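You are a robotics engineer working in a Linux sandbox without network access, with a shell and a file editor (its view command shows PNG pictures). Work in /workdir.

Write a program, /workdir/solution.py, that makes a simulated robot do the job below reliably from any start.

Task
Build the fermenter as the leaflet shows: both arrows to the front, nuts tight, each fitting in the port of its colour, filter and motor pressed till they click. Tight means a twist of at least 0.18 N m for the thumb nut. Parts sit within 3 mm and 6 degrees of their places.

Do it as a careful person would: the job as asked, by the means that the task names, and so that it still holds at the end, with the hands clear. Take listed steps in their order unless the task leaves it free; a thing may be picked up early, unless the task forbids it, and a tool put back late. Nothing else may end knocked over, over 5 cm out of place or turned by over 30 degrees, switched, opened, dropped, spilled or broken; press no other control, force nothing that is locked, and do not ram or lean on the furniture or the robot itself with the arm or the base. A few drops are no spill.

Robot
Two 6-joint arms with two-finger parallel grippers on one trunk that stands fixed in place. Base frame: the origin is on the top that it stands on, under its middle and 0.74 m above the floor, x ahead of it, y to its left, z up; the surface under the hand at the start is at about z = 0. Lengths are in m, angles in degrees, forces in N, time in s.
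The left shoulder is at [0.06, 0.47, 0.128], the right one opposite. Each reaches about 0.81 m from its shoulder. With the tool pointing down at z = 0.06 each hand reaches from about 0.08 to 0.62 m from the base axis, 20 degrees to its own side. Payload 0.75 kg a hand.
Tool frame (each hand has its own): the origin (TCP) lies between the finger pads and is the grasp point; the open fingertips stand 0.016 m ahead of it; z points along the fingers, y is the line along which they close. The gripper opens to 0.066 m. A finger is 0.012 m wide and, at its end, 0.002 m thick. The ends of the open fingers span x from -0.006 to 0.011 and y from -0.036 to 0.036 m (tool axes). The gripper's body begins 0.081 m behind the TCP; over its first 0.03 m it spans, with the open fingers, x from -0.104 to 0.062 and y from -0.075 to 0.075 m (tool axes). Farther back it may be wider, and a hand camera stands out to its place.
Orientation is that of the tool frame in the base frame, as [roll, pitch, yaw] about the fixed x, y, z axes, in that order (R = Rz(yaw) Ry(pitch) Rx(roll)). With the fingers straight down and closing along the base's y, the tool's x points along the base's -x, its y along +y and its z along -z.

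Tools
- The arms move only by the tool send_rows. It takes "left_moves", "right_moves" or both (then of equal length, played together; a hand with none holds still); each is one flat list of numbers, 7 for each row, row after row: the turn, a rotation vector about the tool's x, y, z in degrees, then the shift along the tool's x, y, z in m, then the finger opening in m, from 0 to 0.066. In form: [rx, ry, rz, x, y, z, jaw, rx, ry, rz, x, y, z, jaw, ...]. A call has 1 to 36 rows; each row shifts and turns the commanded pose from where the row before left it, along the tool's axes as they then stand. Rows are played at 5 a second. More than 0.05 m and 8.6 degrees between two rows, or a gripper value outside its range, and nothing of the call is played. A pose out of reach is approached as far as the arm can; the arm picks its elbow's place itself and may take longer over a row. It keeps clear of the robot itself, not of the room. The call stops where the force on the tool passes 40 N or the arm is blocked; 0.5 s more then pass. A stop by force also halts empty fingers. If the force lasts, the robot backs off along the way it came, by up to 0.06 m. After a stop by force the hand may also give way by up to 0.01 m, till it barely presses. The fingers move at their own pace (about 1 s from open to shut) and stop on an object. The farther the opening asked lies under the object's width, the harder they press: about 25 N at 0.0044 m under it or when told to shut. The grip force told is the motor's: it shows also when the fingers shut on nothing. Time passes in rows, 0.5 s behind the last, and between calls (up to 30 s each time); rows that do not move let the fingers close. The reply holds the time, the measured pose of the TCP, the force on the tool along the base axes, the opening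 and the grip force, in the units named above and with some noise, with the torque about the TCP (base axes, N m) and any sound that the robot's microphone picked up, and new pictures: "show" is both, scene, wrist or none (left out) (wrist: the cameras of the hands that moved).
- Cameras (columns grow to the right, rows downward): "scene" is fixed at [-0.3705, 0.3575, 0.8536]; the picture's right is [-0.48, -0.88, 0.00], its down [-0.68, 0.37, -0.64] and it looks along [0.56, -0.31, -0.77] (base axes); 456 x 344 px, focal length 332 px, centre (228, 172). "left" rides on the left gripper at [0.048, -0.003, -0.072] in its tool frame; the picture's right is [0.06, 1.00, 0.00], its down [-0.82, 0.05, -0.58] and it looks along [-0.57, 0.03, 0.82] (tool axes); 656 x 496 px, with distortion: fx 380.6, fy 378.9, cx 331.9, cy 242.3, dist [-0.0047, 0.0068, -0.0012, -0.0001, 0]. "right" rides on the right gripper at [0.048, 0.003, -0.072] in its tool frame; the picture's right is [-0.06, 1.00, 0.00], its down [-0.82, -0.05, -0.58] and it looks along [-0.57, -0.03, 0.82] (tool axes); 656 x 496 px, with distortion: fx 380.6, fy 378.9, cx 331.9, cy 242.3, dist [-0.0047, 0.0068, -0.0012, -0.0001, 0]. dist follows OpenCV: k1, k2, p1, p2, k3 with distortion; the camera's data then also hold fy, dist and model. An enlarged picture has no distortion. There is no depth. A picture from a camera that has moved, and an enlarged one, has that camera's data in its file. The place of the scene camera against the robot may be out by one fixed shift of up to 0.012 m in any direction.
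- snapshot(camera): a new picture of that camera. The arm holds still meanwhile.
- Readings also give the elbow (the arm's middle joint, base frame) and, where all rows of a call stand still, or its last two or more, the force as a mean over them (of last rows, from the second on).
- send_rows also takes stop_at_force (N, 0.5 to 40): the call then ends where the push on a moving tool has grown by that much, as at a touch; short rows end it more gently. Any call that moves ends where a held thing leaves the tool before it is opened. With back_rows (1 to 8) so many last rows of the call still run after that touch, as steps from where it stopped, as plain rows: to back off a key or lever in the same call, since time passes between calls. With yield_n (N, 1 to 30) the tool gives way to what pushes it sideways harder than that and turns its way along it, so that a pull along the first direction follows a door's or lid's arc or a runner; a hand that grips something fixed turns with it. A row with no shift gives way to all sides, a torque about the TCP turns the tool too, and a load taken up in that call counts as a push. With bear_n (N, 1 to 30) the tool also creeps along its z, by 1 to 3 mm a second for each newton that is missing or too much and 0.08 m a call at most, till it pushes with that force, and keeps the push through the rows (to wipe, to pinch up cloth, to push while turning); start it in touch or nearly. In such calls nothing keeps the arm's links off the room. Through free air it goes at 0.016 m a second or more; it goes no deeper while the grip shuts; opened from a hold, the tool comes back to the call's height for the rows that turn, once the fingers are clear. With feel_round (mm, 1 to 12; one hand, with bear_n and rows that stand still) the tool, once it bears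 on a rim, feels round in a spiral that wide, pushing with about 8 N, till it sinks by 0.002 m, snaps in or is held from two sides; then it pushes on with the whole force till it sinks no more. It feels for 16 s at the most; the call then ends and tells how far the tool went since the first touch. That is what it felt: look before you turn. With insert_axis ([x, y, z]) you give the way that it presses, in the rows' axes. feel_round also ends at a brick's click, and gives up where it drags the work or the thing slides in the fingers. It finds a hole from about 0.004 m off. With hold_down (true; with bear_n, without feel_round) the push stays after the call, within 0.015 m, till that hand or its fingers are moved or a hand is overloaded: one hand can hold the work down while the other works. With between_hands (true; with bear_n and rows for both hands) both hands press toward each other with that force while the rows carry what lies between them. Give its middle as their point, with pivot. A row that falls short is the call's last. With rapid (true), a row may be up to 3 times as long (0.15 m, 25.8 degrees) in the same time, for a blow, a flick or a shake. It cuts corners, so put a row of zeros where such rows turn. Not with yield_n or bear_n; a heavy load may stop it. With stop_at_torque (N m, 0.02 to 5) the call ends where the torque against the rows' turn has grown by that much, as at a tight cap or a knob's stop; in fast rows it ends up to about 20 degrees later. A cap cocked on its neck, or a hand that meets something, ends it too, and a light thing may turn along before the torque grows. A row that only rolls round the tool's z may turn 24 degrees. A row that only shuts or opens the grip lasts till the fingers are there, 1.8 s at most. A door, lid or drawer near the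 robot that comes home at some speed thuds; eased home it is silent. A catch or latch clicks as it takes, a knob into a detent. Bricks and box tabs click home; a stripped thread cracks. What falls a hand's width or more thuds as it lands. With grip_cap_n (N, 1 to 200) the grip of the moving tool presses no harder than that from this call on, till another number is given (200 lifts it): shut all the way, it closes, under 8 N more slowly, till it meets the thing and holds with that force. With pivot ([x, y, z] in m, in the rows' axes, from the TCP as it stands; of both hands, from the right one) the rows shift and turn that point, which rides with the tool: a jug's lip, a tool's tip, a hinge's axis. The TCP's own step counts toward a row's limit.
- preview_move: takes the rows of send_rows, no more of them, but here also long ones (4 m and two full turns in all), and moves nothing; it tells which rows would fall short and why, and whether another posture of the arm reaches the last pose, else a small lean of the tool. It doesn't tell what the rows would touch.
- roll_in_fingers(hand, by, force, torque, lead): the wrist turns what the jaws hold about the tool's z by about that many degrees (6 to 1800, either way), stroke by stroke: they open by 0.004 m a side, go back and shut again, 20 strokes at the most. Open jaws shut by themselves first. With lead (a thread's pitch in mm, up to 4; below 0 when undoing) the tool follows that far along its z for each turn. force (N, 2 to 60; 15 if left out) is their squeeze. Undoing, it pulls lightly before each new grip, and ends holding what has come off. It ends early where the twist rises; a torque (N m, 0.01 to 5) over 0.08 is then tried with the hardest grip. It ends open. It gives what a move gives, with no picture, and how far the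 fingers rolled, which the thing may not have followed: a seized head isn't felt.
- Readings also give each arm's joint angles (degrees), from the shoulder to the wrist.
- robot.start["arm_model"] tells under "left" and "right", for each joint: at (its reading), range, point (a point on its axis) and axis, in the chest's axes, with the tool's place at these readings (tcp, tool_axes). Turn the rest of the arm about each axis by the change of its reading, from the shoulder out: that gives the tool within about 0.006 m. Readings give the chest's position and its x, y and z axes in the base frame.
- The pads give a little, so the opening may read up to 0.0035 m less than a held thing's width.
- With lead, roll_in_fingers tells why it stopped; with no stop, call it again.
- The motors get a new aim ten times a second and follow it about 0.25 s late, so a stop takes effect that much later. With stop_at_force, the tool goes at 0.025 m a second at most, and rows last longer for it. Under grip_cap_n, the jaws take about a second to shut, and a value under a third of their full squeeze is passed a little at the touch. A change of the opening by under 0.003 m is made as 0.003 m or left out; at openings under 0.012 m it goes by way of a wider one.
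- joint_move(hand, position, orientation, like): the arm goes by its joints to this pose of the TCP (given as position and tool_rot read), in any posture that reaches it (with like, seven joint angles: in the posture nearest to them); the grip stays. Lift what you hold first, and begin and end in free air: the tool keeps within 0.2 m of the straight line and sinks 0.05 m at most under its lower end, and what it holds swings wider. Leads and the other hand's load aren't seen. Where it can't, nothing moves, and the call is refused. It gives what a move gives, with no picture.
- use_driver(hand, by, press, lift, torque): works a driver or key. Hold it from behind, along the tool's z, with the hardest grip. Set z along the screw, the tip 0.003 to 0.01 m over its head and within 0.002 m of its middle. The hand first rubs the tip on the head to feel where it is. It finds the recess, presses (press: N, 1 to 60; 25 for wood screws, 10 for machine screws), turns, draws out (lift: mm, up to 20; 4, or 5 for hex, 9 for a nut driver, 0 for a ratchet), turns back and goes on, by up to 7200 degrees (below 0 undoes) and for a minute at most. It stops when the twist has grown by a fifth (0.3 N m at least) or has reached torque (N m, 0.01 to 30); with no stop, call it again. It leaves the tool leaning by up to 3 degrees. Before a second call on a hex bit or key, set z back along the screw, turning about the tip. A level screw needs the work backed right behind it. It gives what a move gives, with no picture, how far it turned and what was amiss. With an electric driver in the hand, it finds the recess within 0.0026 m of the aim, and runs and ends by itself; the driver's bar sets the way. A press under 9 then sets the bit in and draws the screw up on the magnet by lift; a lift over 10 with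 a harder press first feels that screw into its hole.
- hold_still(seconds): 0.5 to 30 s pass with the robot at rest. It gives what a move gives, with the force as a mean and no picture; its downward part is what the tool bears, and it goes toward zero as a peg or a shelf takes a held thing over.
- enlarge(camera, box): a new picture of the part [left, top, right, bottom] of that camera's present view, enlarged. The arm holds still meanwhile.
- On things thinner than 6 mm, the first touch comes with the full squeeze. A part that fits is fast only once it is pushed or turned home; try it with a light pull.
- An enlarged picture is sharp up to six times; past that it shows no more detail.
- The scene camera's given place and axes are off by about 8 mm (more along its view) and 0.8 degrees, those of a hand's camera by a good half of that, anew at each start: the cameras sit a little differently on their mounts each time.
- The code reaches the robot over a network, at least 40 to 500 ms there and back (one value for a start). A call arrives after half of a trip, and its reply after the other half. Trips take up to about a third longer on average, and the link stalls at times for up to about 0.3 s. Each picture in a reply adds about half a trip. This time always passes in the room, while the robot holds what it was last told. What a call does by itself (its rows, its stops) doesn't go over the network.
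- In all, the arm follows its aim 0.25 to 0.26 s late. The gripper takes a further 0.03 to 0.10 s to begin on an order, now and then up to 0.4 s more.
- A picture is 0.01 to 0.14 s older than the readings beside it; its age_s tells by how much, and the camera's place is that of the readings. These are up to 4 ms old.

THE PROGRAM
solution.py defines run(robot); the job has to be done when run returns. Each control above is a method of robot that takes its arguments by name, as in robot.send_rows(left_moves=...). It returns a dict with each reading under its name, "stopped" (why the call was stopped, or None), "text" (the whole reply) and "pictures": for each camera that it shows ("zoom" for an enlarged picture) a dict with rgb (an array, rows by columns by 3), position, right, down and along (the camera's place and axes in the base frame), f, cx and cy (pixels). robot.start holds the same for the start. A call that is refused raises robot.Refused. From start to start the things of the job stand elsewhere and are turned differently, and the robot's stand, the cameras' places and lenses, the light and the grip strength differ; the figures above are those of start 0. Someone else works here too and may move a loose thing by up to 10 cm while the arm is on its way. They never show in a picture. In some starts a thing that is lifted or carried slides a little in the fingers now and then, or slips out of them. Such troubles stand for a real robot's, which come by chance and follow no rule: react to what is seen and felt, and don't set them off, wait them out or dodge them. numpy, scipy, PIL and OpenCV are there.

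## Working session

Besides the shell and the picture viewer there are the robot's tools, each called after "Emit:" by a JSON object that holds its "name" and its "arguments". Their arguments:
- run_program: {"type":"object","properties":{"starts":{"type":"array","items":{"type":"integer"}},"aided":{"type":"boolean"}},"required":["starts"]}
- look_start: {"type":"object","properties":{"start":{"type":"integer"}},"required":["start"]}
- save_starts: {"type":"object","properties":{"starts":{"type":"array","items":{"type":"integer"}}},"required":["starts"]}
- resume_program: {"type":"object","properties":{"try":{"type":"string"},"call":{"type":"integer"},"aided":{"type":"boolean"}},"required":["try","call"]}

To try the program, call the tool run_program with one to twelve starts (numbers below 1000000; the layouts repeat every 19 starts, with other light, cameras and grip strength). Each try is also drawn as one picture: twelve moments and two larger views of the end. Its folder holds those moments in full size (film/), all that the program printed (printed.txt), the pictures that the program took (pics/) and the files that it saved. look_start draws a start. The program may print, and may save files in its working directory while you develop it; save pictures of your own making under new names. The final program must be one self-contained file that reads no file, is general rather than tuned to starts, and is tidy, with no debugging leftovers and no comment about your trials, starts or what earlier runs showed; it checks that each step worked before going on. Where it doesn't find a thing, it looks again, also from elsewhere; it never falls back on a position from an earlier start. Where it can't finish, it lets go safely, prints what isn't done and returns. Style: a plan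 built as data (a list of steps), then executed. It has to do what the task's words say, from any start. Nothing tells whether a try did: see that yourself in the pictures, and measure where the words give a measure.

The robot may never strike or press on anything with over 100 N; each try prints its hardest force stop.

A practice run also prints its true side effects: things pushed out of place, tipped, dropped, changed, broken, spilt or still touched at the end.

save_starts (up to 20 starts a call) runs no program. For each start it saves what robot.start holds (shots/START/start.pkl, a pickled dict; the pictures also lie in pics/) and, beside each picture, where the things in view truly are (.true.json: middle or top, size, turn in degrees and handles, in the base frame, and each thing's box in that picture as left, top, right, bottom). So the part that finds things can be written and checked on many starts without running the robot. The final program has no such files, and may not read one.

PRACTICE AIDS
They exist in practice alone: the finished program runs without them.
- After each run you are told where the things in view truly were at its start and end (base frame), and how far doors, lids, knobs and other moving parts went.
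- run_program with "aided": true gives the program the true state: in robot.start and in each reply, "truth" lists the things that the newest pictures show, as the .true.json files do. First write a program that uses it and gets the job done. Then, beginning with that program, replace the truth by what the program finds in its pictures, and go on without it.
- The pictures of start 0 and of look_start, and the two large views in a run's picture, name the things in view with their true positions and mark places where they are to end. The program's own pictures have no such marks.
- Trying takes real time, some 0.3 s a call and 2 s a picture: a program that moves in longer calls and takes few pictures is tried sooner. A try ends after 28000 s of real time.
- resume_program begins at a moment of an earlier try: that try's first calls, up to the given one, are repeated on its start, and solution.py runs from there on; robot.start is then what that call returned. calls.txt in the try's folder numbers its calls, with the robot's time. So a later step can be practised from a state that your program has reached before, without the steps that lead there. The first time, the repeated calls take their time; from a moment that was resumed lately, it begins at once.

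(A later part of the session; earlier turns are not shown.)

```bash
cd /workdir && ls && wc -l src/*.py && cat src/60_bench.py
```

```text
dev
out
pics
runs
shots
solution.py
solution_044.py
src
src_old1
src_old2
src_old3
src_old4
src_old5
src_old6
src_old7
start0
  101 src/10_head.py
  249 src/20_fit.py
  162 src/30_parts.py
  148 src/40_kin.py
  160 src/45_room.py
  156 src/50_arm.py
  253 src/60_bench.py
   66 src/63_seed.py
  111 src/65_find.py
  403 src/70_job.py
   56 src/80_plan.py
 1865 total
# ------------------------------------------------- the bench: seeing and moving


def off_shoulder(shoulder, poses):
    """How much farther each tool pose keeps from its shoulder's axis than it must."""
    return np.min([norm((poses @ (*point, 1))[:, :2] - shoulder[:2], axis=1) - distance
                   for *point, distance in OFF_SHOULDER], axis=0)


def raised(shoulder, q):
    """Postures that hold the hand higher than the posture q does."""
    T, outward = forward(shoulder, q), rz(q[0])[:, 0]
    poses = [shift(*(up * Z + out * outward)) @ T
             for up in (0.03, 0.07, 0.13, 0.22) for out in (0, -0.05, -0.13, 0.05)]
    lifted = [q - (0, angle, 0, 0, 0, 0) for angle in (5, 12, 20, 35, 50)]
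    return [p for p in [*backward(shoulder, np.array(poses)), *lifted] if np.all((p > JOINT_LOW) & (p < JOINT_HIGH))]


def open_path(lengths, clear):
    """The shortest path from node 0 to node 1 whose every leg is clear, if one is found."""
    for _ in range(300):
        total, onward = shortest_path(lengths, indices=1, return_predecessors=True)
        if np.isinf(total[0]):
            break
        path = [0]
        while path[-1] != 1:
            path.append(onward[path[-1]])
        blocked = next((leg for leg in zip(path, path[1:]) if not clear(*leg)), None)
        if not blocked:
            return path
        lengths[blocked] = lengths[blocked[::-1]] = np.inf
    return None


class Bench:
    """Both arms, and what they know of the things on the table."""

    def __init__(self, robot):
        self.robot, self.things, self.last_seen = robot, inventory(), {}
        self.stock = [self.things[name] for name in SLOTS]  # the fittings that are still in the holder
        self.built = [self.things["stand"]]
        self.arms = [Arm(robot, side) for side in ("left", "right")]
        self.calibration = Calibration([arm.model for arm in self.arms])
        self.fixtures = fixtures([arm.shoulder for arm in self.arms])

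    def partner(self, arm):
        return self.arms[1 - self.arms.index(arm)]

    def by_nearness(self, point):
        return sorted(self.arms, key=lambda arm: norm(arm.shoulder - point))

    def restock(self, parts):
        self.stock, self.things["holder"].shape = parts, holder_shape([part.name for part in parts])

    def slot(self, part):
        return self.things["holder"].T @ shift(*SLOTS[part.name], HOLDER_TOP)

    def room(self, points, ignore):
        """How far points are from everything but the things to ignore."""
        return np.min([thing.bulk.distance(apply(inv(thing.T), points))
                       for thing in [*self.things.values(), *self.fixtures]
                       if thing.T is not None and not thing.lost and thing not in ignore], 0)

    # Seeing

    def look(self, arm, around=None, span=0.09):
        """A hand's picture; given a point, enlarged to what lies within span of it."""
        if around is None:
            view = View(self.robot.snapshot(camera=arm.side)["pictures"][arm.side])
        else:
            point, lens = apply(inv(arm.model.camera(arm.q)[0]), around), arm.first_view
            half = np.clip(span * lens.K[0, 0] / point[2] / lens.size[1], 0.1, 0.5) * lens.size
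            middle = np.clip(lens.project(point), half, lens.size - half)
            box = np.r_[middle - half, middle + half].astype(int).tolist()
            view = View(self.robot.enlarge(camera=arm.side, box=box)["pictures"]["zoom"])
        view.arm, view.width = arm, arm.width
        view.q = backward(arm.shoulder, view.told @ inv(arm.model.nominal_mount))
        return self.placed(view)

    def placed(self, view):
        """Brings a view's place and blind spots in line with what is now known of its arm."""
        view.place = view.arm.model.camera(view.q)[0]
        view.blind = finger_mask(view, view.arm.model.mount(), view.width)
        return view

    def screen(self, view, wanted):
        """Tells a view of all that may hide a wanted thing."""
        other, seen = self.partner(view.arm), [wanted] + self.stock * (wanted.name == "holder")
        solids = [(thing.bulk, thing.T) for thing in self.things.values() if thing not in seen and thing.T is not None]
        solids += [(arm.part.bulk, arm.tool() @ arm.held) for arm in self.arms if arm.part and arm.part not in seen]
        solids.append((hand_solid(other.width), other.tool()))
        view.screens = [(solid, inv(T) @ view.place) for solid, T in solids]

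    def learn_fingers(self, arm, views):
        """Finds where a hand's camera sits against its fingers."""
        guess, doubt, fits = inv(arm.model.nominal_mount), spread(1, 0.008), []
        for view in views:
            view.blind[:], view.screens, shape = False, [], finger_shape(view.width)
            for depth in (-0.012, 0, 0.012):
                rough = match(view, shape, [shift(z=depth) @ guess], doubt, 60, 2)
                fits.append(refine(view, shape, guess, doubt, rough.T, (16, 12, 8, 8, 6, 4, 3, 2, 1.4, 1, 1)))
        best = max(fits, key=Fit.merit)
        if not best.good(0.6):
            raise Trouble(f"the {arm.side} fingers are not to be made out")
        self.calibration.add_fingers(arm.model, best)

    def fit(self, view, thing, guesses, aside, yaw=1.0, up=0.0007, lean=0.3, reach=None):
        """Fits a thing that is at one of the guessed poses, give or take so many metres and degrees."""
        self.screen(view, thing)
        middle = shift(*np.mean(guesses, 0)[:3] @ (0, 0, thing.top / 2, 1))
        doubt = self.calibration.doubt(view.arm.model, view.q)
        doubt += carry(middle, spread(np.array([lean, lean, yaw]), np.array([aside, aside, up])))
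        far = 2.5 * np.sqrt(np.linalg.eigvalsh(carry(inv(middle), doubt)[3:, 3:])[-1])
        reach = reach or np.clip(far * view.K[0, 0] / norm((middle - view.place)[:3, 3]), 6, 60)
        return match(view, thing.shape, inv(view.place) @ np.array(guesses), carry(inv(view.place), doubt), reach)

    def note(self, view, thing, fit, landmark=False):
        """Takes a fit as a thing's place; a landmark also corrects the arms, and so all that they have seen."""
        thing.lost, self.last_seen[thing] = False, (view.arm.model, view.q, fit.T)
        if landmark:
            thing.mark = self.calibration.add_sighting(view.arm.model, view.q, thing.mark, fit)
        for other in self.last_seen if landmark else [thing]:
            model, q, T = self.last_seen[other]
            self.set_down(other, model.camera(q)[0] @ T)

    def set_down(self, thing, T):
        """Gives a thing a new place, and takes along what is joined to it."""
        before, thing.T = thing.T, thing.levelled(T)
        for part in set(self.built) - {thing} if thing in self.built else ():
            part.T = thing.T @ inv(before) @ part.T
        for part in self.stock if thing.name == "holder" else ():
            part.lost, part.T = False, self.slot(part)

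    def gone(self, thing):
        """Marks a thing as one to be searched for; gives the trouble to raise."""
        thing.lost = True
        thing.not_at += [thing.T] * (thing.name in COLOURS)
        return Trouble(f"the {thing.name} is not where it was")

    def check(self, view, thing, aside):
        """Measures a thing anew that should be within so many metres of its place."""
        fit = self.fit(view, thing, [thing.T], aside, 400 * aside)
        if not fit.good(0.7):
            guesses = [pose(rz(yaw) @ thing.T[:3, :3], thing.T[:3, 3]) for yaw in range(-9, 10, 3)]
            wider = self.fit(view, thing, guesses, 0.01, 3)
            fit = wider if wider.good(0.6) and wider.merit() > 1.5 * fit.merit() else fit
        if fit.refuted():
            raise self.gone(thing)
        if fit.good(0.5, len(thing.shape.edges) / 6):
            self.note(view, thing, fit)

    # Moving

    def carried(self, width, part, held):
        """The balls of a hand, with those of a part that has the pose held in it."""
        if part is None:
            return hand_balls(width)
        balls = part.bulk.balls()
        return np.vstack([hand_balls(width), np.c_[apply(held, balls[:, :3]), balls[:, 3]]])

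    def clearance(self, arm, postures, carried, ignore=(), partner_at=()):
        """The least gap to anything, and to the other arm in some postures, for each posture."""
        centres, radii = arm_balls(arm.shoulder, postures + np.degrees(arm.model.errors[:6]), carried)
        centres = apply(arm.model.base(), centres)
        gaps = centres[..., 2].copy()
        for thing in [*self.things.values(), *self.fixtures]:
            if thing.T is not None and thing not in ignore:
                first = 10 if thing.name == "foot" else 0
                distance = thing.bulk.distance(apply(inv(thing.T), centres[:, first:]))
                gaps[:, first:] = np.minimum(gaps[:, first:], distance)
        for q in partner_at:
            others, sizes = arm_balls(self.partner(arm).shoulder, q[None], ROUGH_HAND)
            gaps = np.minimum(gaps, (norm(centres[:, :, None] - others[0], axis=-1) - sizes - 0.02).min(-1))
        return (gaps - radii).min(1)

    def strain(self, arm, poses, carried, ignore=(), partner_at=(), least=0.001):
        """How ill each tool pose suits an arm: infinite where it can't be taken."""
        q = arm.model.joints(poses)
        slack = np.minimum(q - JOINT_LOW, JOINT_HIGH - q).min(1)
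        able = (slack > 0) & (off_shoulder(arm.shoulder, poses) > 0)
        cost = np.full(len(q), np.inf)
        if able.any():
            q, gap = q[able], self.clearance(arm, q[able], carried, ignore, partner_at)
            cost[able] = np.where(gap < least, np.inf, 0.006 / np.clip(gap, 0.001, 0.02))
            cost[able] += 6 / np.clip(slack[able] + 3, 3, 20) + (q[:, 3] / 50) ** 2 + (q[:, 5] / 150) ** 2
            cost[able] += sum(20 * (norm(q - balk, axis=1) < 25) for balk in arm.balks)
        return cost

    def route(self, arm, goal):
        """Corner postures of a clear way to the posture goal."""
        carried, other = self.carried(max(arm.width, arm.jaw), arm.part, arm.held), [self.partner(arm).q]
        nodes = np.array([arm.q, goal, *raised(arm.shoulder, arm.q), *raised(arm.shoulder, goal)])
        lengths = norm((nodes[:, None] - nodes) * (1, 1.2, 0.8, 0.5, 0.5, 0.3), axis=-1)
        end_gaps = self.clearance(arm, nodes[:2], carried, (), other) - 0.0015
        end_points = forward(arm.shoulder, nodes[:2])[:, :3, 3]

        @cache
        def clear(a, b, margin, ramp):
            way = np.linspace(nodes[a], nodes[b], 2 + int(lengths[a, b] / 1.5))
            gone = norm(forward(arm.shoulder, way)[:, None, :3, 3] - end_points, axis=-1)
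            needed = np.minimum(margin, (end_gaps + ramp * gone).min(1))
            return np.all(self.clearance(arm, way, carried, (), other) >= needed)

        for rule in ((0.025, 0.3), (0.015, 0.1), (0.005, 0.0)):
            path = open_path(lengths + 15, lambda a, b: clear(a, b, *rule))
            if path:
                return nodes[path[1:]]
        raise Trouble(f"the {arm.side} arm has no clear way")

    def travel(self, arm, T):
        """Brings the tool to a pose by a way that keeps clear of everything."""
        start, postures = arm.q, []
        for corner in self.route(arm, arm.model.joints(T)):
            steps = steps_between(forward(arm.shoulder, np.linspace(start, corner, 11)))
            count = 10 * max(norm(steps[:, :3], axis=1).max() / 4.8, norm(steps[:, 3:], axis=1).max() / 0.025)
            postures += list(start + np.outer(eased(int(np.ceil(count))), corner - start))
            start = corner
        arm.aim, arm.sag = arm.aim - arm.sag + arm.SAG, arm.SAG
        arm.follow(postures + [start])

    def lookout(self, arm, inward, reach=0.19):
        """A pose high over the table, turned so many degrees toward the other arm."""
        turn = rz(-inward * np.sign(arm.shoulder[1]))
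        return pose(turn @ ry(190), arm.shoulder + turn @ (reach, 0, 0.19))

    def park(self, arm):
        home = self.lookout(arm, 0) @ pose(ry(-10))
        if norm(arm.tool()[:3, 3] - home[:3, 3]) > 0.06:
            self.travel(arm, home)

    def viewpoint(self, arm, point, distance, avoid=()):
        """A tool pose from which the camera sees a point, from another side than the poses in avoid."""
        aim = arm.model.mount() @ pose(rx(8)) @ shift(z=distance)
        poses = np.array([pose(rz(spin) @ ry(180 - tilt), point) @ shift(*-aim[:3, 3])
                          for spin in range(0, 360, 15) for tilt in (-20, -10, 0, 10, 20, 30)])
        cost = self.strain(arm, poses, hand_balls(OPEN), least=0.02) + 4 * (1 + poses[:, 2, 2])
        for other in avoid:
            cost += 0.1 / (0.01 + norm(poses[:, :3, 0] - other[:3, 0], axis=1) ** 2 / 4)
        if np.isinf(cost.min()):
            raise Trouble(f"the {arm.side} hand has no place to look from")
        return poses[np.argmin(cost)]

    def watchpoint(self, arm, point, along, partner_at):
        """A tool pose from which the camera sees a point from the side, best along a given line."""
        aims = [apply(arm.model.mount() @ pose(rx(-10)), distance * Z) for distance in (0.25, 0.31, 0.38)]
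        poses = np.array([pose(rz(spin) @ ry(180 - tilt), point) @ shift(*-aim)
                          for spin in range(0, 360, 10) for tilt in (5, 15, 25) for aim in aims])
        sight = unit((poses @ arm.model.mount())[:, :3, 3] - point)
        cost = self.strain(arm, poses, hand_balls(OPEN), (), partner_at, 0.03) + 4 * (1 - (sight @ along) ** 2)
        cost += 2 * norm(poses[:, :3, 3] - point, axis=1) + norm(poses - arm.tool(), axis=(1, 2)) / 2
        return poses[np.argmin(cost)] if np.isfinite(cost.min()) else None
```

```bash
cd /workdir && cat src/70_job.py src/80_plan.py
```

```text
# ---------------------------------------------------------------- the skills

FINGERTIP = np.array([0.004, 0, 0.016])
SLIDE = spread(np.array([0.5, 3, 0.5]), np.array([0.003, 0.0007, 0.003]))  # of a part between the pads
REGRIP = 8  # what one more move of a part costs, in the measure of an arm's strain
TIGHT = 0.24  # N m as read at the wrist: 0.18, with room for the friction and the noise in that reading
WELL_TIGHT = 0.36  # what is aimed at, if the fingers hold that long


class Seat(NamedTuple):
    """Where a part belongs on its host, or where it can rest on the bare table."""

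    host: str
    T: np.ndarray  # the part's pose in the host's frame
    mouths: tuple = ()  # the heights over that pose at which the part enters something
    proud: float = 0.0  # how far it stands out until it is screwed or pressed home
    keyed: bool = False  # whether its turn about its axis matters
    watched: bool = False  # whether the other hand looks on from the side

    def over(self):
        """The height from which a part is let down into the seat."""
        return max(self.mouths, default=0.01) + 0.02


class Builder(Finder):
    """The steps of the build."""

    def seat_pose(self, seat, height=0.0):
        return shift(z=height) @ (self.things[seat.host].T if seat.host else pose()) @ seat.T

    # Choosing a way

    def grip_costs(self, arm, part, T, rise, play):
        """The strain of each grip on a part at T, with so much play between the open fingers."""
        grips, hand = part.grips().reshape(-1, 4, 4), hand_balls(2 * part.radius + play)
        own = hand[:, :3] @ np.swapaxes(grips[:, :3, :3], 1, 2) + grips[:, None, :3, 3]
        cost = np.where((part.bulk.distance(own) - hand[:, 3]).min(1) > 0.001, 20 * (T @ grips)[:, 2, 1] ** 2, np.inf)
        for poses, share in ((T @ grips, 1), (T @ grips @ part.short(), 0.5), (shift(z=rise) @ T @ grips, 0.5)):
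            able = np.isfinite(cost)
            if able.any():
                cost[able] += share * self.strain(arm, poses[able], hand, [part])
        return cost.reshape(len(TILTS), len(SPINS))

    def rests(self, part):
        """Seats in which a part can be left for a while: its slot in the holder, and free places on the table."""
        seats, keyed = [], part.name == "plate"
        if part.name in SLOTS and not part.lost:
            seats.append(Seat("holder", shift(*SLOTS[part.name], HOLDER_TOP), (max(-part.tip, 0.009),), watched=True))
        attitudes = [pose(rz(yaw)) @ rest for rest in part.attitudes if not 0.2 < abs(rest[2, 2]) < 1
                     for yaw in range(0, 360, 45 if keyed or rest[2, 2] < 1 else 360)]
        spots = np.mgrid[0.04:0.33:0.02, -0.5:0.51:0.02, 0:1].reshape(3, -1).T
        room = np.minimum(self.room(spots + 0.01 * Z, [part]), 0.13)
        for arm in self.arms:
            spot = spots[np.argmax(room - 0.3 * np.abs(norm(spots - arm.shoulder, axis=1) - 0.35))]
            seats += [Seat("", shift(*spot) @ attitude, keyed=keyed) for attitude in attitudes]
        return seats

    def best_way(self, part, seat):
        """The arm, grip and stop of a part's first move; it is laid down and taken anew where one grip won't do."""
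        slant = (TILTS / 15) ** 2 + 2 * REGRIP * (np.abs(TILTS) > 30) * (not seat.watched)
        for stops in ([seat], [*self.rests(part), seat]):
            take = [self.grip_costs(arm, part, part.T, 0.04 - part.tip * part.T[2, 2], 0.016) for arm in self.arms]
            costs = np.array([take] + [[self.grip_costs(arm, part, self.seat_pose(stop, stop.proud), stop.over(),
                                                        0.008 if stop is seat else 0.016) for arm in self.arms]
                                       for stop in stops])
            costs[-1] = 1.5 * costs[-1] + slant[:, None]
            shared = costs if seat.keyed else costs.min(-1, keepdims=True)
            moves = (shared[:, None] + shared).min((2, 3, 4)) + REGRIP
            total = moves[0, 1:] + shortest_path(moves, indices=len(stops))[1:]
            if total.min() < 3 * REGRIP:
                break
        if np.isinf(total.min()):
            raise Trouble(f"no grip suits the {part.name}")
        side, tilt, spin = np.unravel_index(np.argmin(costs[0] + shared[1 + np.argmin(total)]), costs[0].shape)
        return self.arms[side], part.grips()[tilt, spin], stops[np.argmin(total)]

    # Taking

    def sight(self, arm, part):
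        """Measures a loose part from close by."""
        view = self.look(arm)
        self.check(view, self.things["holder"] if part in self.stock else part, 0.005)
        if part in self.stock:
            fit = self.fit(view, part, [part.T], 0.001)
            if fit.good():
                self.note(view, part, fit)

    def pick(self, arm, part, take):
        self.park(self.partner(arm))
        arm.jaw = OPEN
        short = part.short()
        looks = np.array([shift(z=up) @ part.T @ take @ shift(0.015, 0, -back)
                          for back, up in ((0.075, 0), (0.055, 0), (0.04, 0.03), (0, 0.07))])
        fine = np.isfinite(self.strain(arm, looks, hand_balls(OPEN), least=0.005))
        self.travel(arm, looks[fine][0] if fine.any() else part.T @ take @ short)
        self.sight(arm, part)
        arm.line(part.T @ take @ short)
        self.sight(arm, part)
        arm.jaw = 2 * part.radius + 0.016
        arm.settle(part.T @ take @ short, PAD, 0.0015)
        arm.line(part.T @ take, 0.006)
        arm.settle(part.T @ take, PAD)
        arm.grip(0, grip_cap_n=200)
        if abs(arm.width + 0.001 - 2 * part.radius) > 0.004:
            part.lost = True
            raise Trouble(f"the fingers missed the {part.name}")
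        rise = 0.04 - part.tip * part.T[2, 2]
        arm.part, arm.held, part.T = part, inv(arm.tool()) @ part.T, None
        self.restock([other for other in self.stock if other is not part])
        arm.move(rise * Z, 0.008)

    # Putting

    def post_watcher(self, arm, part, seat, poses):
        """Sends the other hand to where it sees a part in its seat, clear of the given poses of this one."""
        other, postures = self.partner(arm), [arm.q, *arm.model.joints(np.array(poses))]
        T = self.watchpoint(other, self.seat_pose(seat, max(part.hold, 0.04))[:3, 3], poses[0][:3, 1], postures)
        if T is not None:
            other.jaw = OPEN
            self.travel(other, T)

    def side_view(self, arm, seat, height):
        """The other hand's picture of a seat and of so much above it, placed by the host in it."""
        host, middle = self.things[seat.host], self.seat_pose(seat, (height - seat.T[2, 3]) / 2)[:3, 3]
        view = self.look(self.partner(arm), middle, 0.085)
        fit = self.fit(view, host, [host.T], 0.0015, 0.3, 0.0015, 0.1)
        if fit.good(0.4, 60):
            view.place = host.T @ inv(fit.T)
        elif fit.refuted():
            self.check(view, host, 0.002)
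        return view

    def fit_in_hand(self, view, arm):
        """Finds how the part sits between the pads, where it may have slid, swung or turned."""
        part, pads, held = arm.part, inv(view.place) @ arm.tool() @ shift(*PAD), shift(*-PAD) @ arm.held
        reach = min(0.008 * view.K[0, 0] / norm(pads[:3, 3]), 40)
        doubt = carry(pads, SLIDE) + carry(pads @ held, spread(3 * Z, 0))
        yaws = range(-18, 19, 6) if part.name == "plate" else [0]
        swung = [pads @ pose(ry(angle)) @ held @ pose(rz(yaw)) for angle in range(-21, 22, 3) for yaw in yaws]
        slid = [swung @ shift(z=-way) for way in np.arange(0, part.top - part.hold + 0.004, 0.008)]
        self.screen(view, part)
        fit = match(view, part.shape, [pads @ held], doubt, reach)
        other = max((match(view, part.shape, guesses, doubt, 0.7 * reach) for guesses in slid), key=Fit.merit)
        fit = other if other.merit() > 1.3 * fit.merit() else fit
        if fit.good() or fit.good(0.75, 10):
            arm.held = shift(*PAD) @ inv(pads) @ fit.T
        return fit

    def measure(self, arm, seat, from_side):
        """Finds the host under the hand, and the part in it."""
        views, held = [self.look(arm)], arm.held
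        if seat.host:
            self.check(views[0], self.things[seat.host], 0.001)
        if seat.watched:
            views.insert(0 if from_side else 1, self.side_view(arm, seat, seat.over() + arm.part.hold))
        fits = [self.fit_in_hand(view, arm) for view in views if arm.held is held]
        if seat.host and arm.held is held and fits[0].refuted():
            arm.part.lost = True
            raise Trouble(f"the {arm.part.name} has turned in the fingers")

    def lower(self, arm, goal, mouths, proud):
        """Lowers the part through each mouth till it rests; tells whether it got there."""
        T, tip = goal @ inv(arm.held), apply(arm.held, arm.part.tip * Z)

        def height():
            return -arm.miss(T, tip)[2]

        def sinks_under(limit, aim):
            for _ in range(2):
                if height() > limit:
                    arm.move(arm.miss(T, tip) + aim * Z, 0.003, free=False)
            return height() <= limit

        for mouth in mouths:
            arm.line(shift(z=min(mouth + 0.012, height())) @ T, 0.006)
            arm.settle(shift(z=mouth + 0.005) @ T, tip, 0.0005)
            if not sinks_under(max(mouth - 0.005, (mouth + proud) / 2), mouth - 0.008):
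                return False
            if norm(arm.miss(T, tip)[:2]) > 0.0035:
                return False
        if height() > proud + 0.012:
            arm.line(shift(z=proud + 0.002) @ T, 0.008, free=False)
        sinks_under(proud + 0.0015, proud - 0.002)
        for force in (5, 8, 10, 12, 14):
            arm.press(force, tip)
            if height() < proud + 0.0025:
                return True
        return False

    def insert(self, arm, seat):
        poses = [self.seat_pose(seat, height) @ inv(arm.held) for height in (seat.over(), 0)]
        self.park(self.partner(arm))
        self.travel(arm, poses[0])
        if seat.watched:
            self.post_watcher(arm, arm.part, seat, poses)
        for k in range(10):
            self.measure(arm, seat, from_side=k % 2 or not seat.keyed)
            spiral = shift(*rz(137 * k) @ X * 0.0005 * np.sqrt(k))
            with suppress(Blocked):
                if self.lower(arm, spiral @ self.seat_pose(seat), seat.mouths, seat.proud) or not seat.host:
                    return
            arm.line(self.seat_pose(seat, seat.over()) @ inv(arm.held), 0.008)
        raise Trouble(f"the {arm.part.name} does not go into its seat")

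    def release(self, arm):
        part = arm.part
        arm.relax()
        arm.part, part.T = None, part.levelled(arm.tool() @ arm.held)
        arm.grip(2 * part.radius + 0.009)
        arm.move((part.top - part.hold + 0.035) * Z, 0.008)
        arm.grip(OPEN)

    def put(self, arm, seats):
        """Leaves the part in that one of some seats, and turned that way, which suits the arm best."""
        part, choices, hand = arm.part, [], hand_balls(2 * arm.part.radius + 0.008)
        for seat in seats:
            helds = np.array([arm.held @ pose(rz(spin)) for spin in ([0] if seat.keyed else SPINS)])
            cost = sum(self.strain(arm, self.seat_pose(seat, height) @ inv(helds), hand, [part], least=-0.002)
                       for height in (seat.proud, seat.over()))
            cost += 20 * (self.seat_pose(seat) @ inv(helds))[:, 2, 1] ** 2
            choices.append((cost.min(), seat, helds[np.argmin(cost)]))
        cost, seat, arm.held = min(choices, key=lambda choice: choice[0])
        if np.isinf(cost):
            raise Trouble(f"the {arm.side} arm cannot put the {part.name} down")
        arm.heard = ""
        self.insert(arm, seat)
        self.release(arm)
        if seat.host:
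            self.confirm(arm, part, seat, seat.proud)

    def seat_views(self, arm, part, seat):
        """Pictures of a seat: from the side, from where the hand is, then from elsewhere."""
        if seat.watched:
            yield self.side_view(arm, seat, part.top)
        used = []
        while len(used) < 3:
            if used:
                self.park(self.partner(arm))
                self.travel(arm, self.viewpoint(arm, self.seat_pose(seat, part.hold)[:3, 3], 0.2, used))
            used.append(arm.tool())
            view = self.look(arm)
            self.check(view, self.things[seat.host], 0.001)
            yield view

    def confirm(self, arm, part, seat, height):
        """Sees that a part stands in its seat, and no more than so high over it."""
        for view in self.seat_views(arm, part, seat):
            part.T = self.seat_pose(seat, height)
            fit = self.fit(view, part, [part.T], 0.001, 1, 0.003, 1)
            if fit.good(0.55) or fit.good(0.75, 14):
                break
        else:
            part.lost, self.built = True, [other for other in self.built if other is not part]
            raise Trouble(f"the {part.name} is not in its seat")
        if fit.good(0.7) and (view.place @ fit.T - part.T)[2, 3] > 0.003:
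            part.T = part.levelled(view.place @ fit.T)
            raise Trouble(f"the {part.name} stands too high")

    def place(self, part, seat):
        """Brings a part into its seat, unless it is there."""
        if part in self.built:
            return
        for _ in range(5):
            if part.name in NUTS:
                self.inspect(self.by_nearness(part.T[:3, 3])[0], part)
            arm, take, stop = self.best_way(part, seat)
            self.pick(arm, part, take)
            self.put(arm, [stop])
            if stop is seat:
                part.clicked = "snap" in arm.heard
                self.built.append(part)
                return
        raise Trouble(f"the {part.name} gets no nearer to its seat")

    # Making fast

    def upright_poses(self, arm, point, on_tool):
        """Poses with the fingers straight down and on_tool at a point, for each roll of the wrist."""
        T = pose(rz(heading(point - arm.shoulder)) @ ry(180), point)
        return np.array([T @ pose(rz(roll)) @ shift(*-on_tool) for roll in range(-150, 151, 10)])

    def best_stroke(self, nut, point):
        """The arm, first pose and angle of the longest clear turn of the wrist about a nut."""
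        strokes = []
        for arm in self.arms:
            poses = self.upright_poses(arm, point, PAD)
            cost = np.r_[self.strain(arm, poses, hand_balls(0.038), [nut], least=0.003), np.inf]
            for first in np.flatnonzero(np.isfinite(cost)):
                count = np.argmin(np.isfinite(cost[first:]))
                strokes.append((count - 4 * cost[first:first + count].mean(), arm, poses[first], 10 * (count - 1)))
        if not strokes:
            raise Trouble(f"no hand gets at the {nut.name}")
        return max(strokes, key=lambda stroke: stroke[0])[1:]

    def wring(self, arm):
        """Turns on in small steps till the nut is well tight or the fingers slip; gives the greatest twist."""
        start, twists, greatest = arm.tool()[:3, 3], [0, 0], 0
        while len(twists) < 20 and np.mean(twists[-2:]) < WELL_TIGHT:
            arm.roll(3)
            twists.append(-arm.torque @ forward(arm.shoulder, arm.q)[:3, 2])
            greatest = max(greatest, np.mean(twists[-2:]))
            if norm(arm.tool()[:3, 3] - start) > 0.0025 or greatest > max(TIGHT, twists[-1] + 0.09):
                break
        return greatest

    def tighten(self, nut, seat):
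        """Runs a nut down with a light grip, then tightens it with a hard one."""
        self.place(nut, seat)
        arm, T, angle = self.best_stroke(nut, self.seat_pose(seat, nut.hold - 0.001)[:3, 3])
        self.park(self.partner(arm))
        arm.jaw = OPEN
        self.travel(arm, shift(z=0.035) @ T @ pose(rz(angle / 2)))
        self.check(self.look(arm), self.things[seat.host], 0.001)
        T = shift(*(self.seat_pose(seat)[:3, 3] - apply(T, PAD))[:2]) @ T
        arm.roll(-angle / 2)
        arm.jaw, snug, tight, twists = 0.038, False, False, [0]
        for _ in range(10 + int(2500 / angle)):
            grip = T @ shift(-0.0015, 0, 0.001) if snug else T
            arm.line(grip, 0.006)
            arm.settle(grip, PAD, 0.001)
            arm.grip(0, grip_cap_n=200 if snug else 15)
            if arm.width < 1.7 * nut.radius:
                break
            if snug:
                twists.append(self.wring(arm))
                snug = twists[-1] > 0.1 or max(twists) > 0.18
                tight = twists[-1] > WELL_TIGHT or sum(twist > TIGHT for twist in twists) > 2
            else:
                snug = arm.roll(angle, stop_at_torque=0.09)["stopped"] or norm(arm.miss(T, PAD)) > 0.006
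            arm.relax()
            arm.grip(0.038, grip_cap_n=200)
            if tight:
                break
            arm.settle(shift(*arm.miss(T, PAD)) @ arm.tool(), PAD, 0.0025)
            arm.roll(arm.model.joints(T)[5] - arm.q[5])
        arm.move(0.04 * Z, 0.008)
        arm.grip(OPEN)
        self.confirm(arm, nut, seat, 0 if tight else seat.proud)
        if not tight:
            raise Trouble(f"the {nut.name} does not get tight")

    def click(self, part, seat):
        """Presses on a part's top with the fingertips, harder and harder, till it clicks."""
        self.place(part, seat)
        if part.clicked:
            return
        face, width = (FILTER_TOP, 0.014) if part.name == "filter" else (MOTOR_TOP, 0.021)
        point, choices = self.seat_pose(seat, seat.proud + face)[:3, 3], []
        for arm in self.arms:
            poses = self.upright_poses(arm, point, FINGERTIP)
            cost = sum(self.strain(arm, shift(z=z) @ poses, hand_balls(width), [part]) for z in (-0.003, 0.03))
            choices.append((cost.min(), arm, poses[np.argmin(cost)]))
        _, arm, T = min(choices, key=lambda choice: choice[0])
        self.park(self.partner(arm))
        arm.jaw, arm.heard = width, ""
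        self.travel(arm, shift(z=0.03) @ T)
        self.post_watcher(arm, part, seat, [T])
        arm.settle(shift(z=0.016) @ T, FINGERTIP)
        arm.line(T, 0.005, free=False)
        for force in range(6, 39, 4):
            if arm.press(force, FINGERTIP)["stopped"] or "snap" in arm.heard:
                break
        arm.press(0, FINGERTIP)
        arm.move(0.045 * Z, 0.008)
        arm.grip(OPEN)
        part.clicked = "snap" in arm.heard
        self.confirm(arm, part, seat, 0 if part.clicked else seat.proud)
        if not part.clicked:
            raise Trouble(f"the {part.name} did not click")

    def free_hands(self):
        """Lays down what the hands hold, and lifts them clear."""
        for arm in self.arms:
            if arm.part:
                self.put(arm, self.rests(arm.part))
            elif arm.tool()[2, 3] < 0.25:
                arm.grip(arm.width + 0.012, grip_cap_n=200)
                with suppress(Trouble):
                    arm.move(0.05 * Z, 0.008)

    def recover(self):
        self.free_hands()
        for thing in self.things.values():
            if thing.lost and thing.T is not None:
                self.find(thing)

    def stand_back(self):
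        self.free_hands()
        for arm in self.arms:
            self.park(arm)

    def let_go(self):
        """Lets down whatever a hand still holds till it touches, leaves it there and stands back."""
        for arm in self.arms:
            before = np.inf
            while arm.part and arm.tool()[2, 3] < before - 0.003:
                before = arm.tool()[2, 3]
                arm.move(-0.008 * Z, free=False)
            if arm.part:
                self.release(arm)
        self.stand_back()


# ------------------------------------------------------------------ the plan

SEATS = {
    "shaft": Seat("stand", shift(z=VESSEL_FLOOR), (RIM - VESSEL_FLOOR,), watched=True),
    "plate": Seat("stand", shift(z=RIM), (VESSEL_FLOOR + SHAFT_TOP - RIM, STUD_TOP - RIM), keyed=True, watched=True),
    **{nut: Seat("plate", shift(x, 0, PLATE_TOP), (STUD_TOP - RIM - PLATE_TOP,), proud=0.006)
       for nut, x in zip(NUTS, (-STUD_OUT, STUD_OUT))},
    **{name: Seat("plate", shift(*PORTS[COLOURS[name]], PLATE_TOP), (length,), watched=True)
       for name, (length, _) in RODS.items()},
    "filter": Seat("plate", shift(*PORTS["green"], PLATE_TOP + CAP_TOP), (0.010,), proud=0.002, watched=True),
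    "motor": Seat("plate", shift(z=BOSS_TOP - 0.010), (0.048, 0.010), proud=0.002, watched=True),
}

PLAN = [
    ("survey", None),
    ("place", "shaft"),
    ("place", "plate"),
    ("place", "first nut"),
    ("tighten", "first nut"),
    ("place", "second nut"),
    ("tighten", "second nut"),
    ("place", "red"),
    ("place", "blue"),
    ("place", "yellow"),
    ("place", "green"),
    ("place", "condenser"),
    ("place", "filter"),
    ("click", "filter"),
    ("place", "motor"),
    ("click", "motor"),
    ("stand_back", None),
]


def perform(builder, skill, name):
    """Tries one step of the plan until it has worked, a few times at most."""
    for attempt in range(5):
        try:
            if attempt:
                builder.recover()
            getattr(builder, skill)(*((builder.things[name], SEATS[name]) if name else ()))
            return True
        except (Trouble, builder.robot.Refused) as trouble:
            print(f"{skill} {name or ''}: {trouble}")
    return False


def run(robot):
    builder = Builder(robot)
    for index, step in enumerate(PLAN):
        if not perform(builder, *step):
            if not perform(builder, "stand_back", None):
                perform(builder, "let_go", None)
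            print("Not done:", ", ".join(f"{skill} {name}" for skill, name in PLAN[index:] if name))
            return
    print("The fermenter is built.")
```

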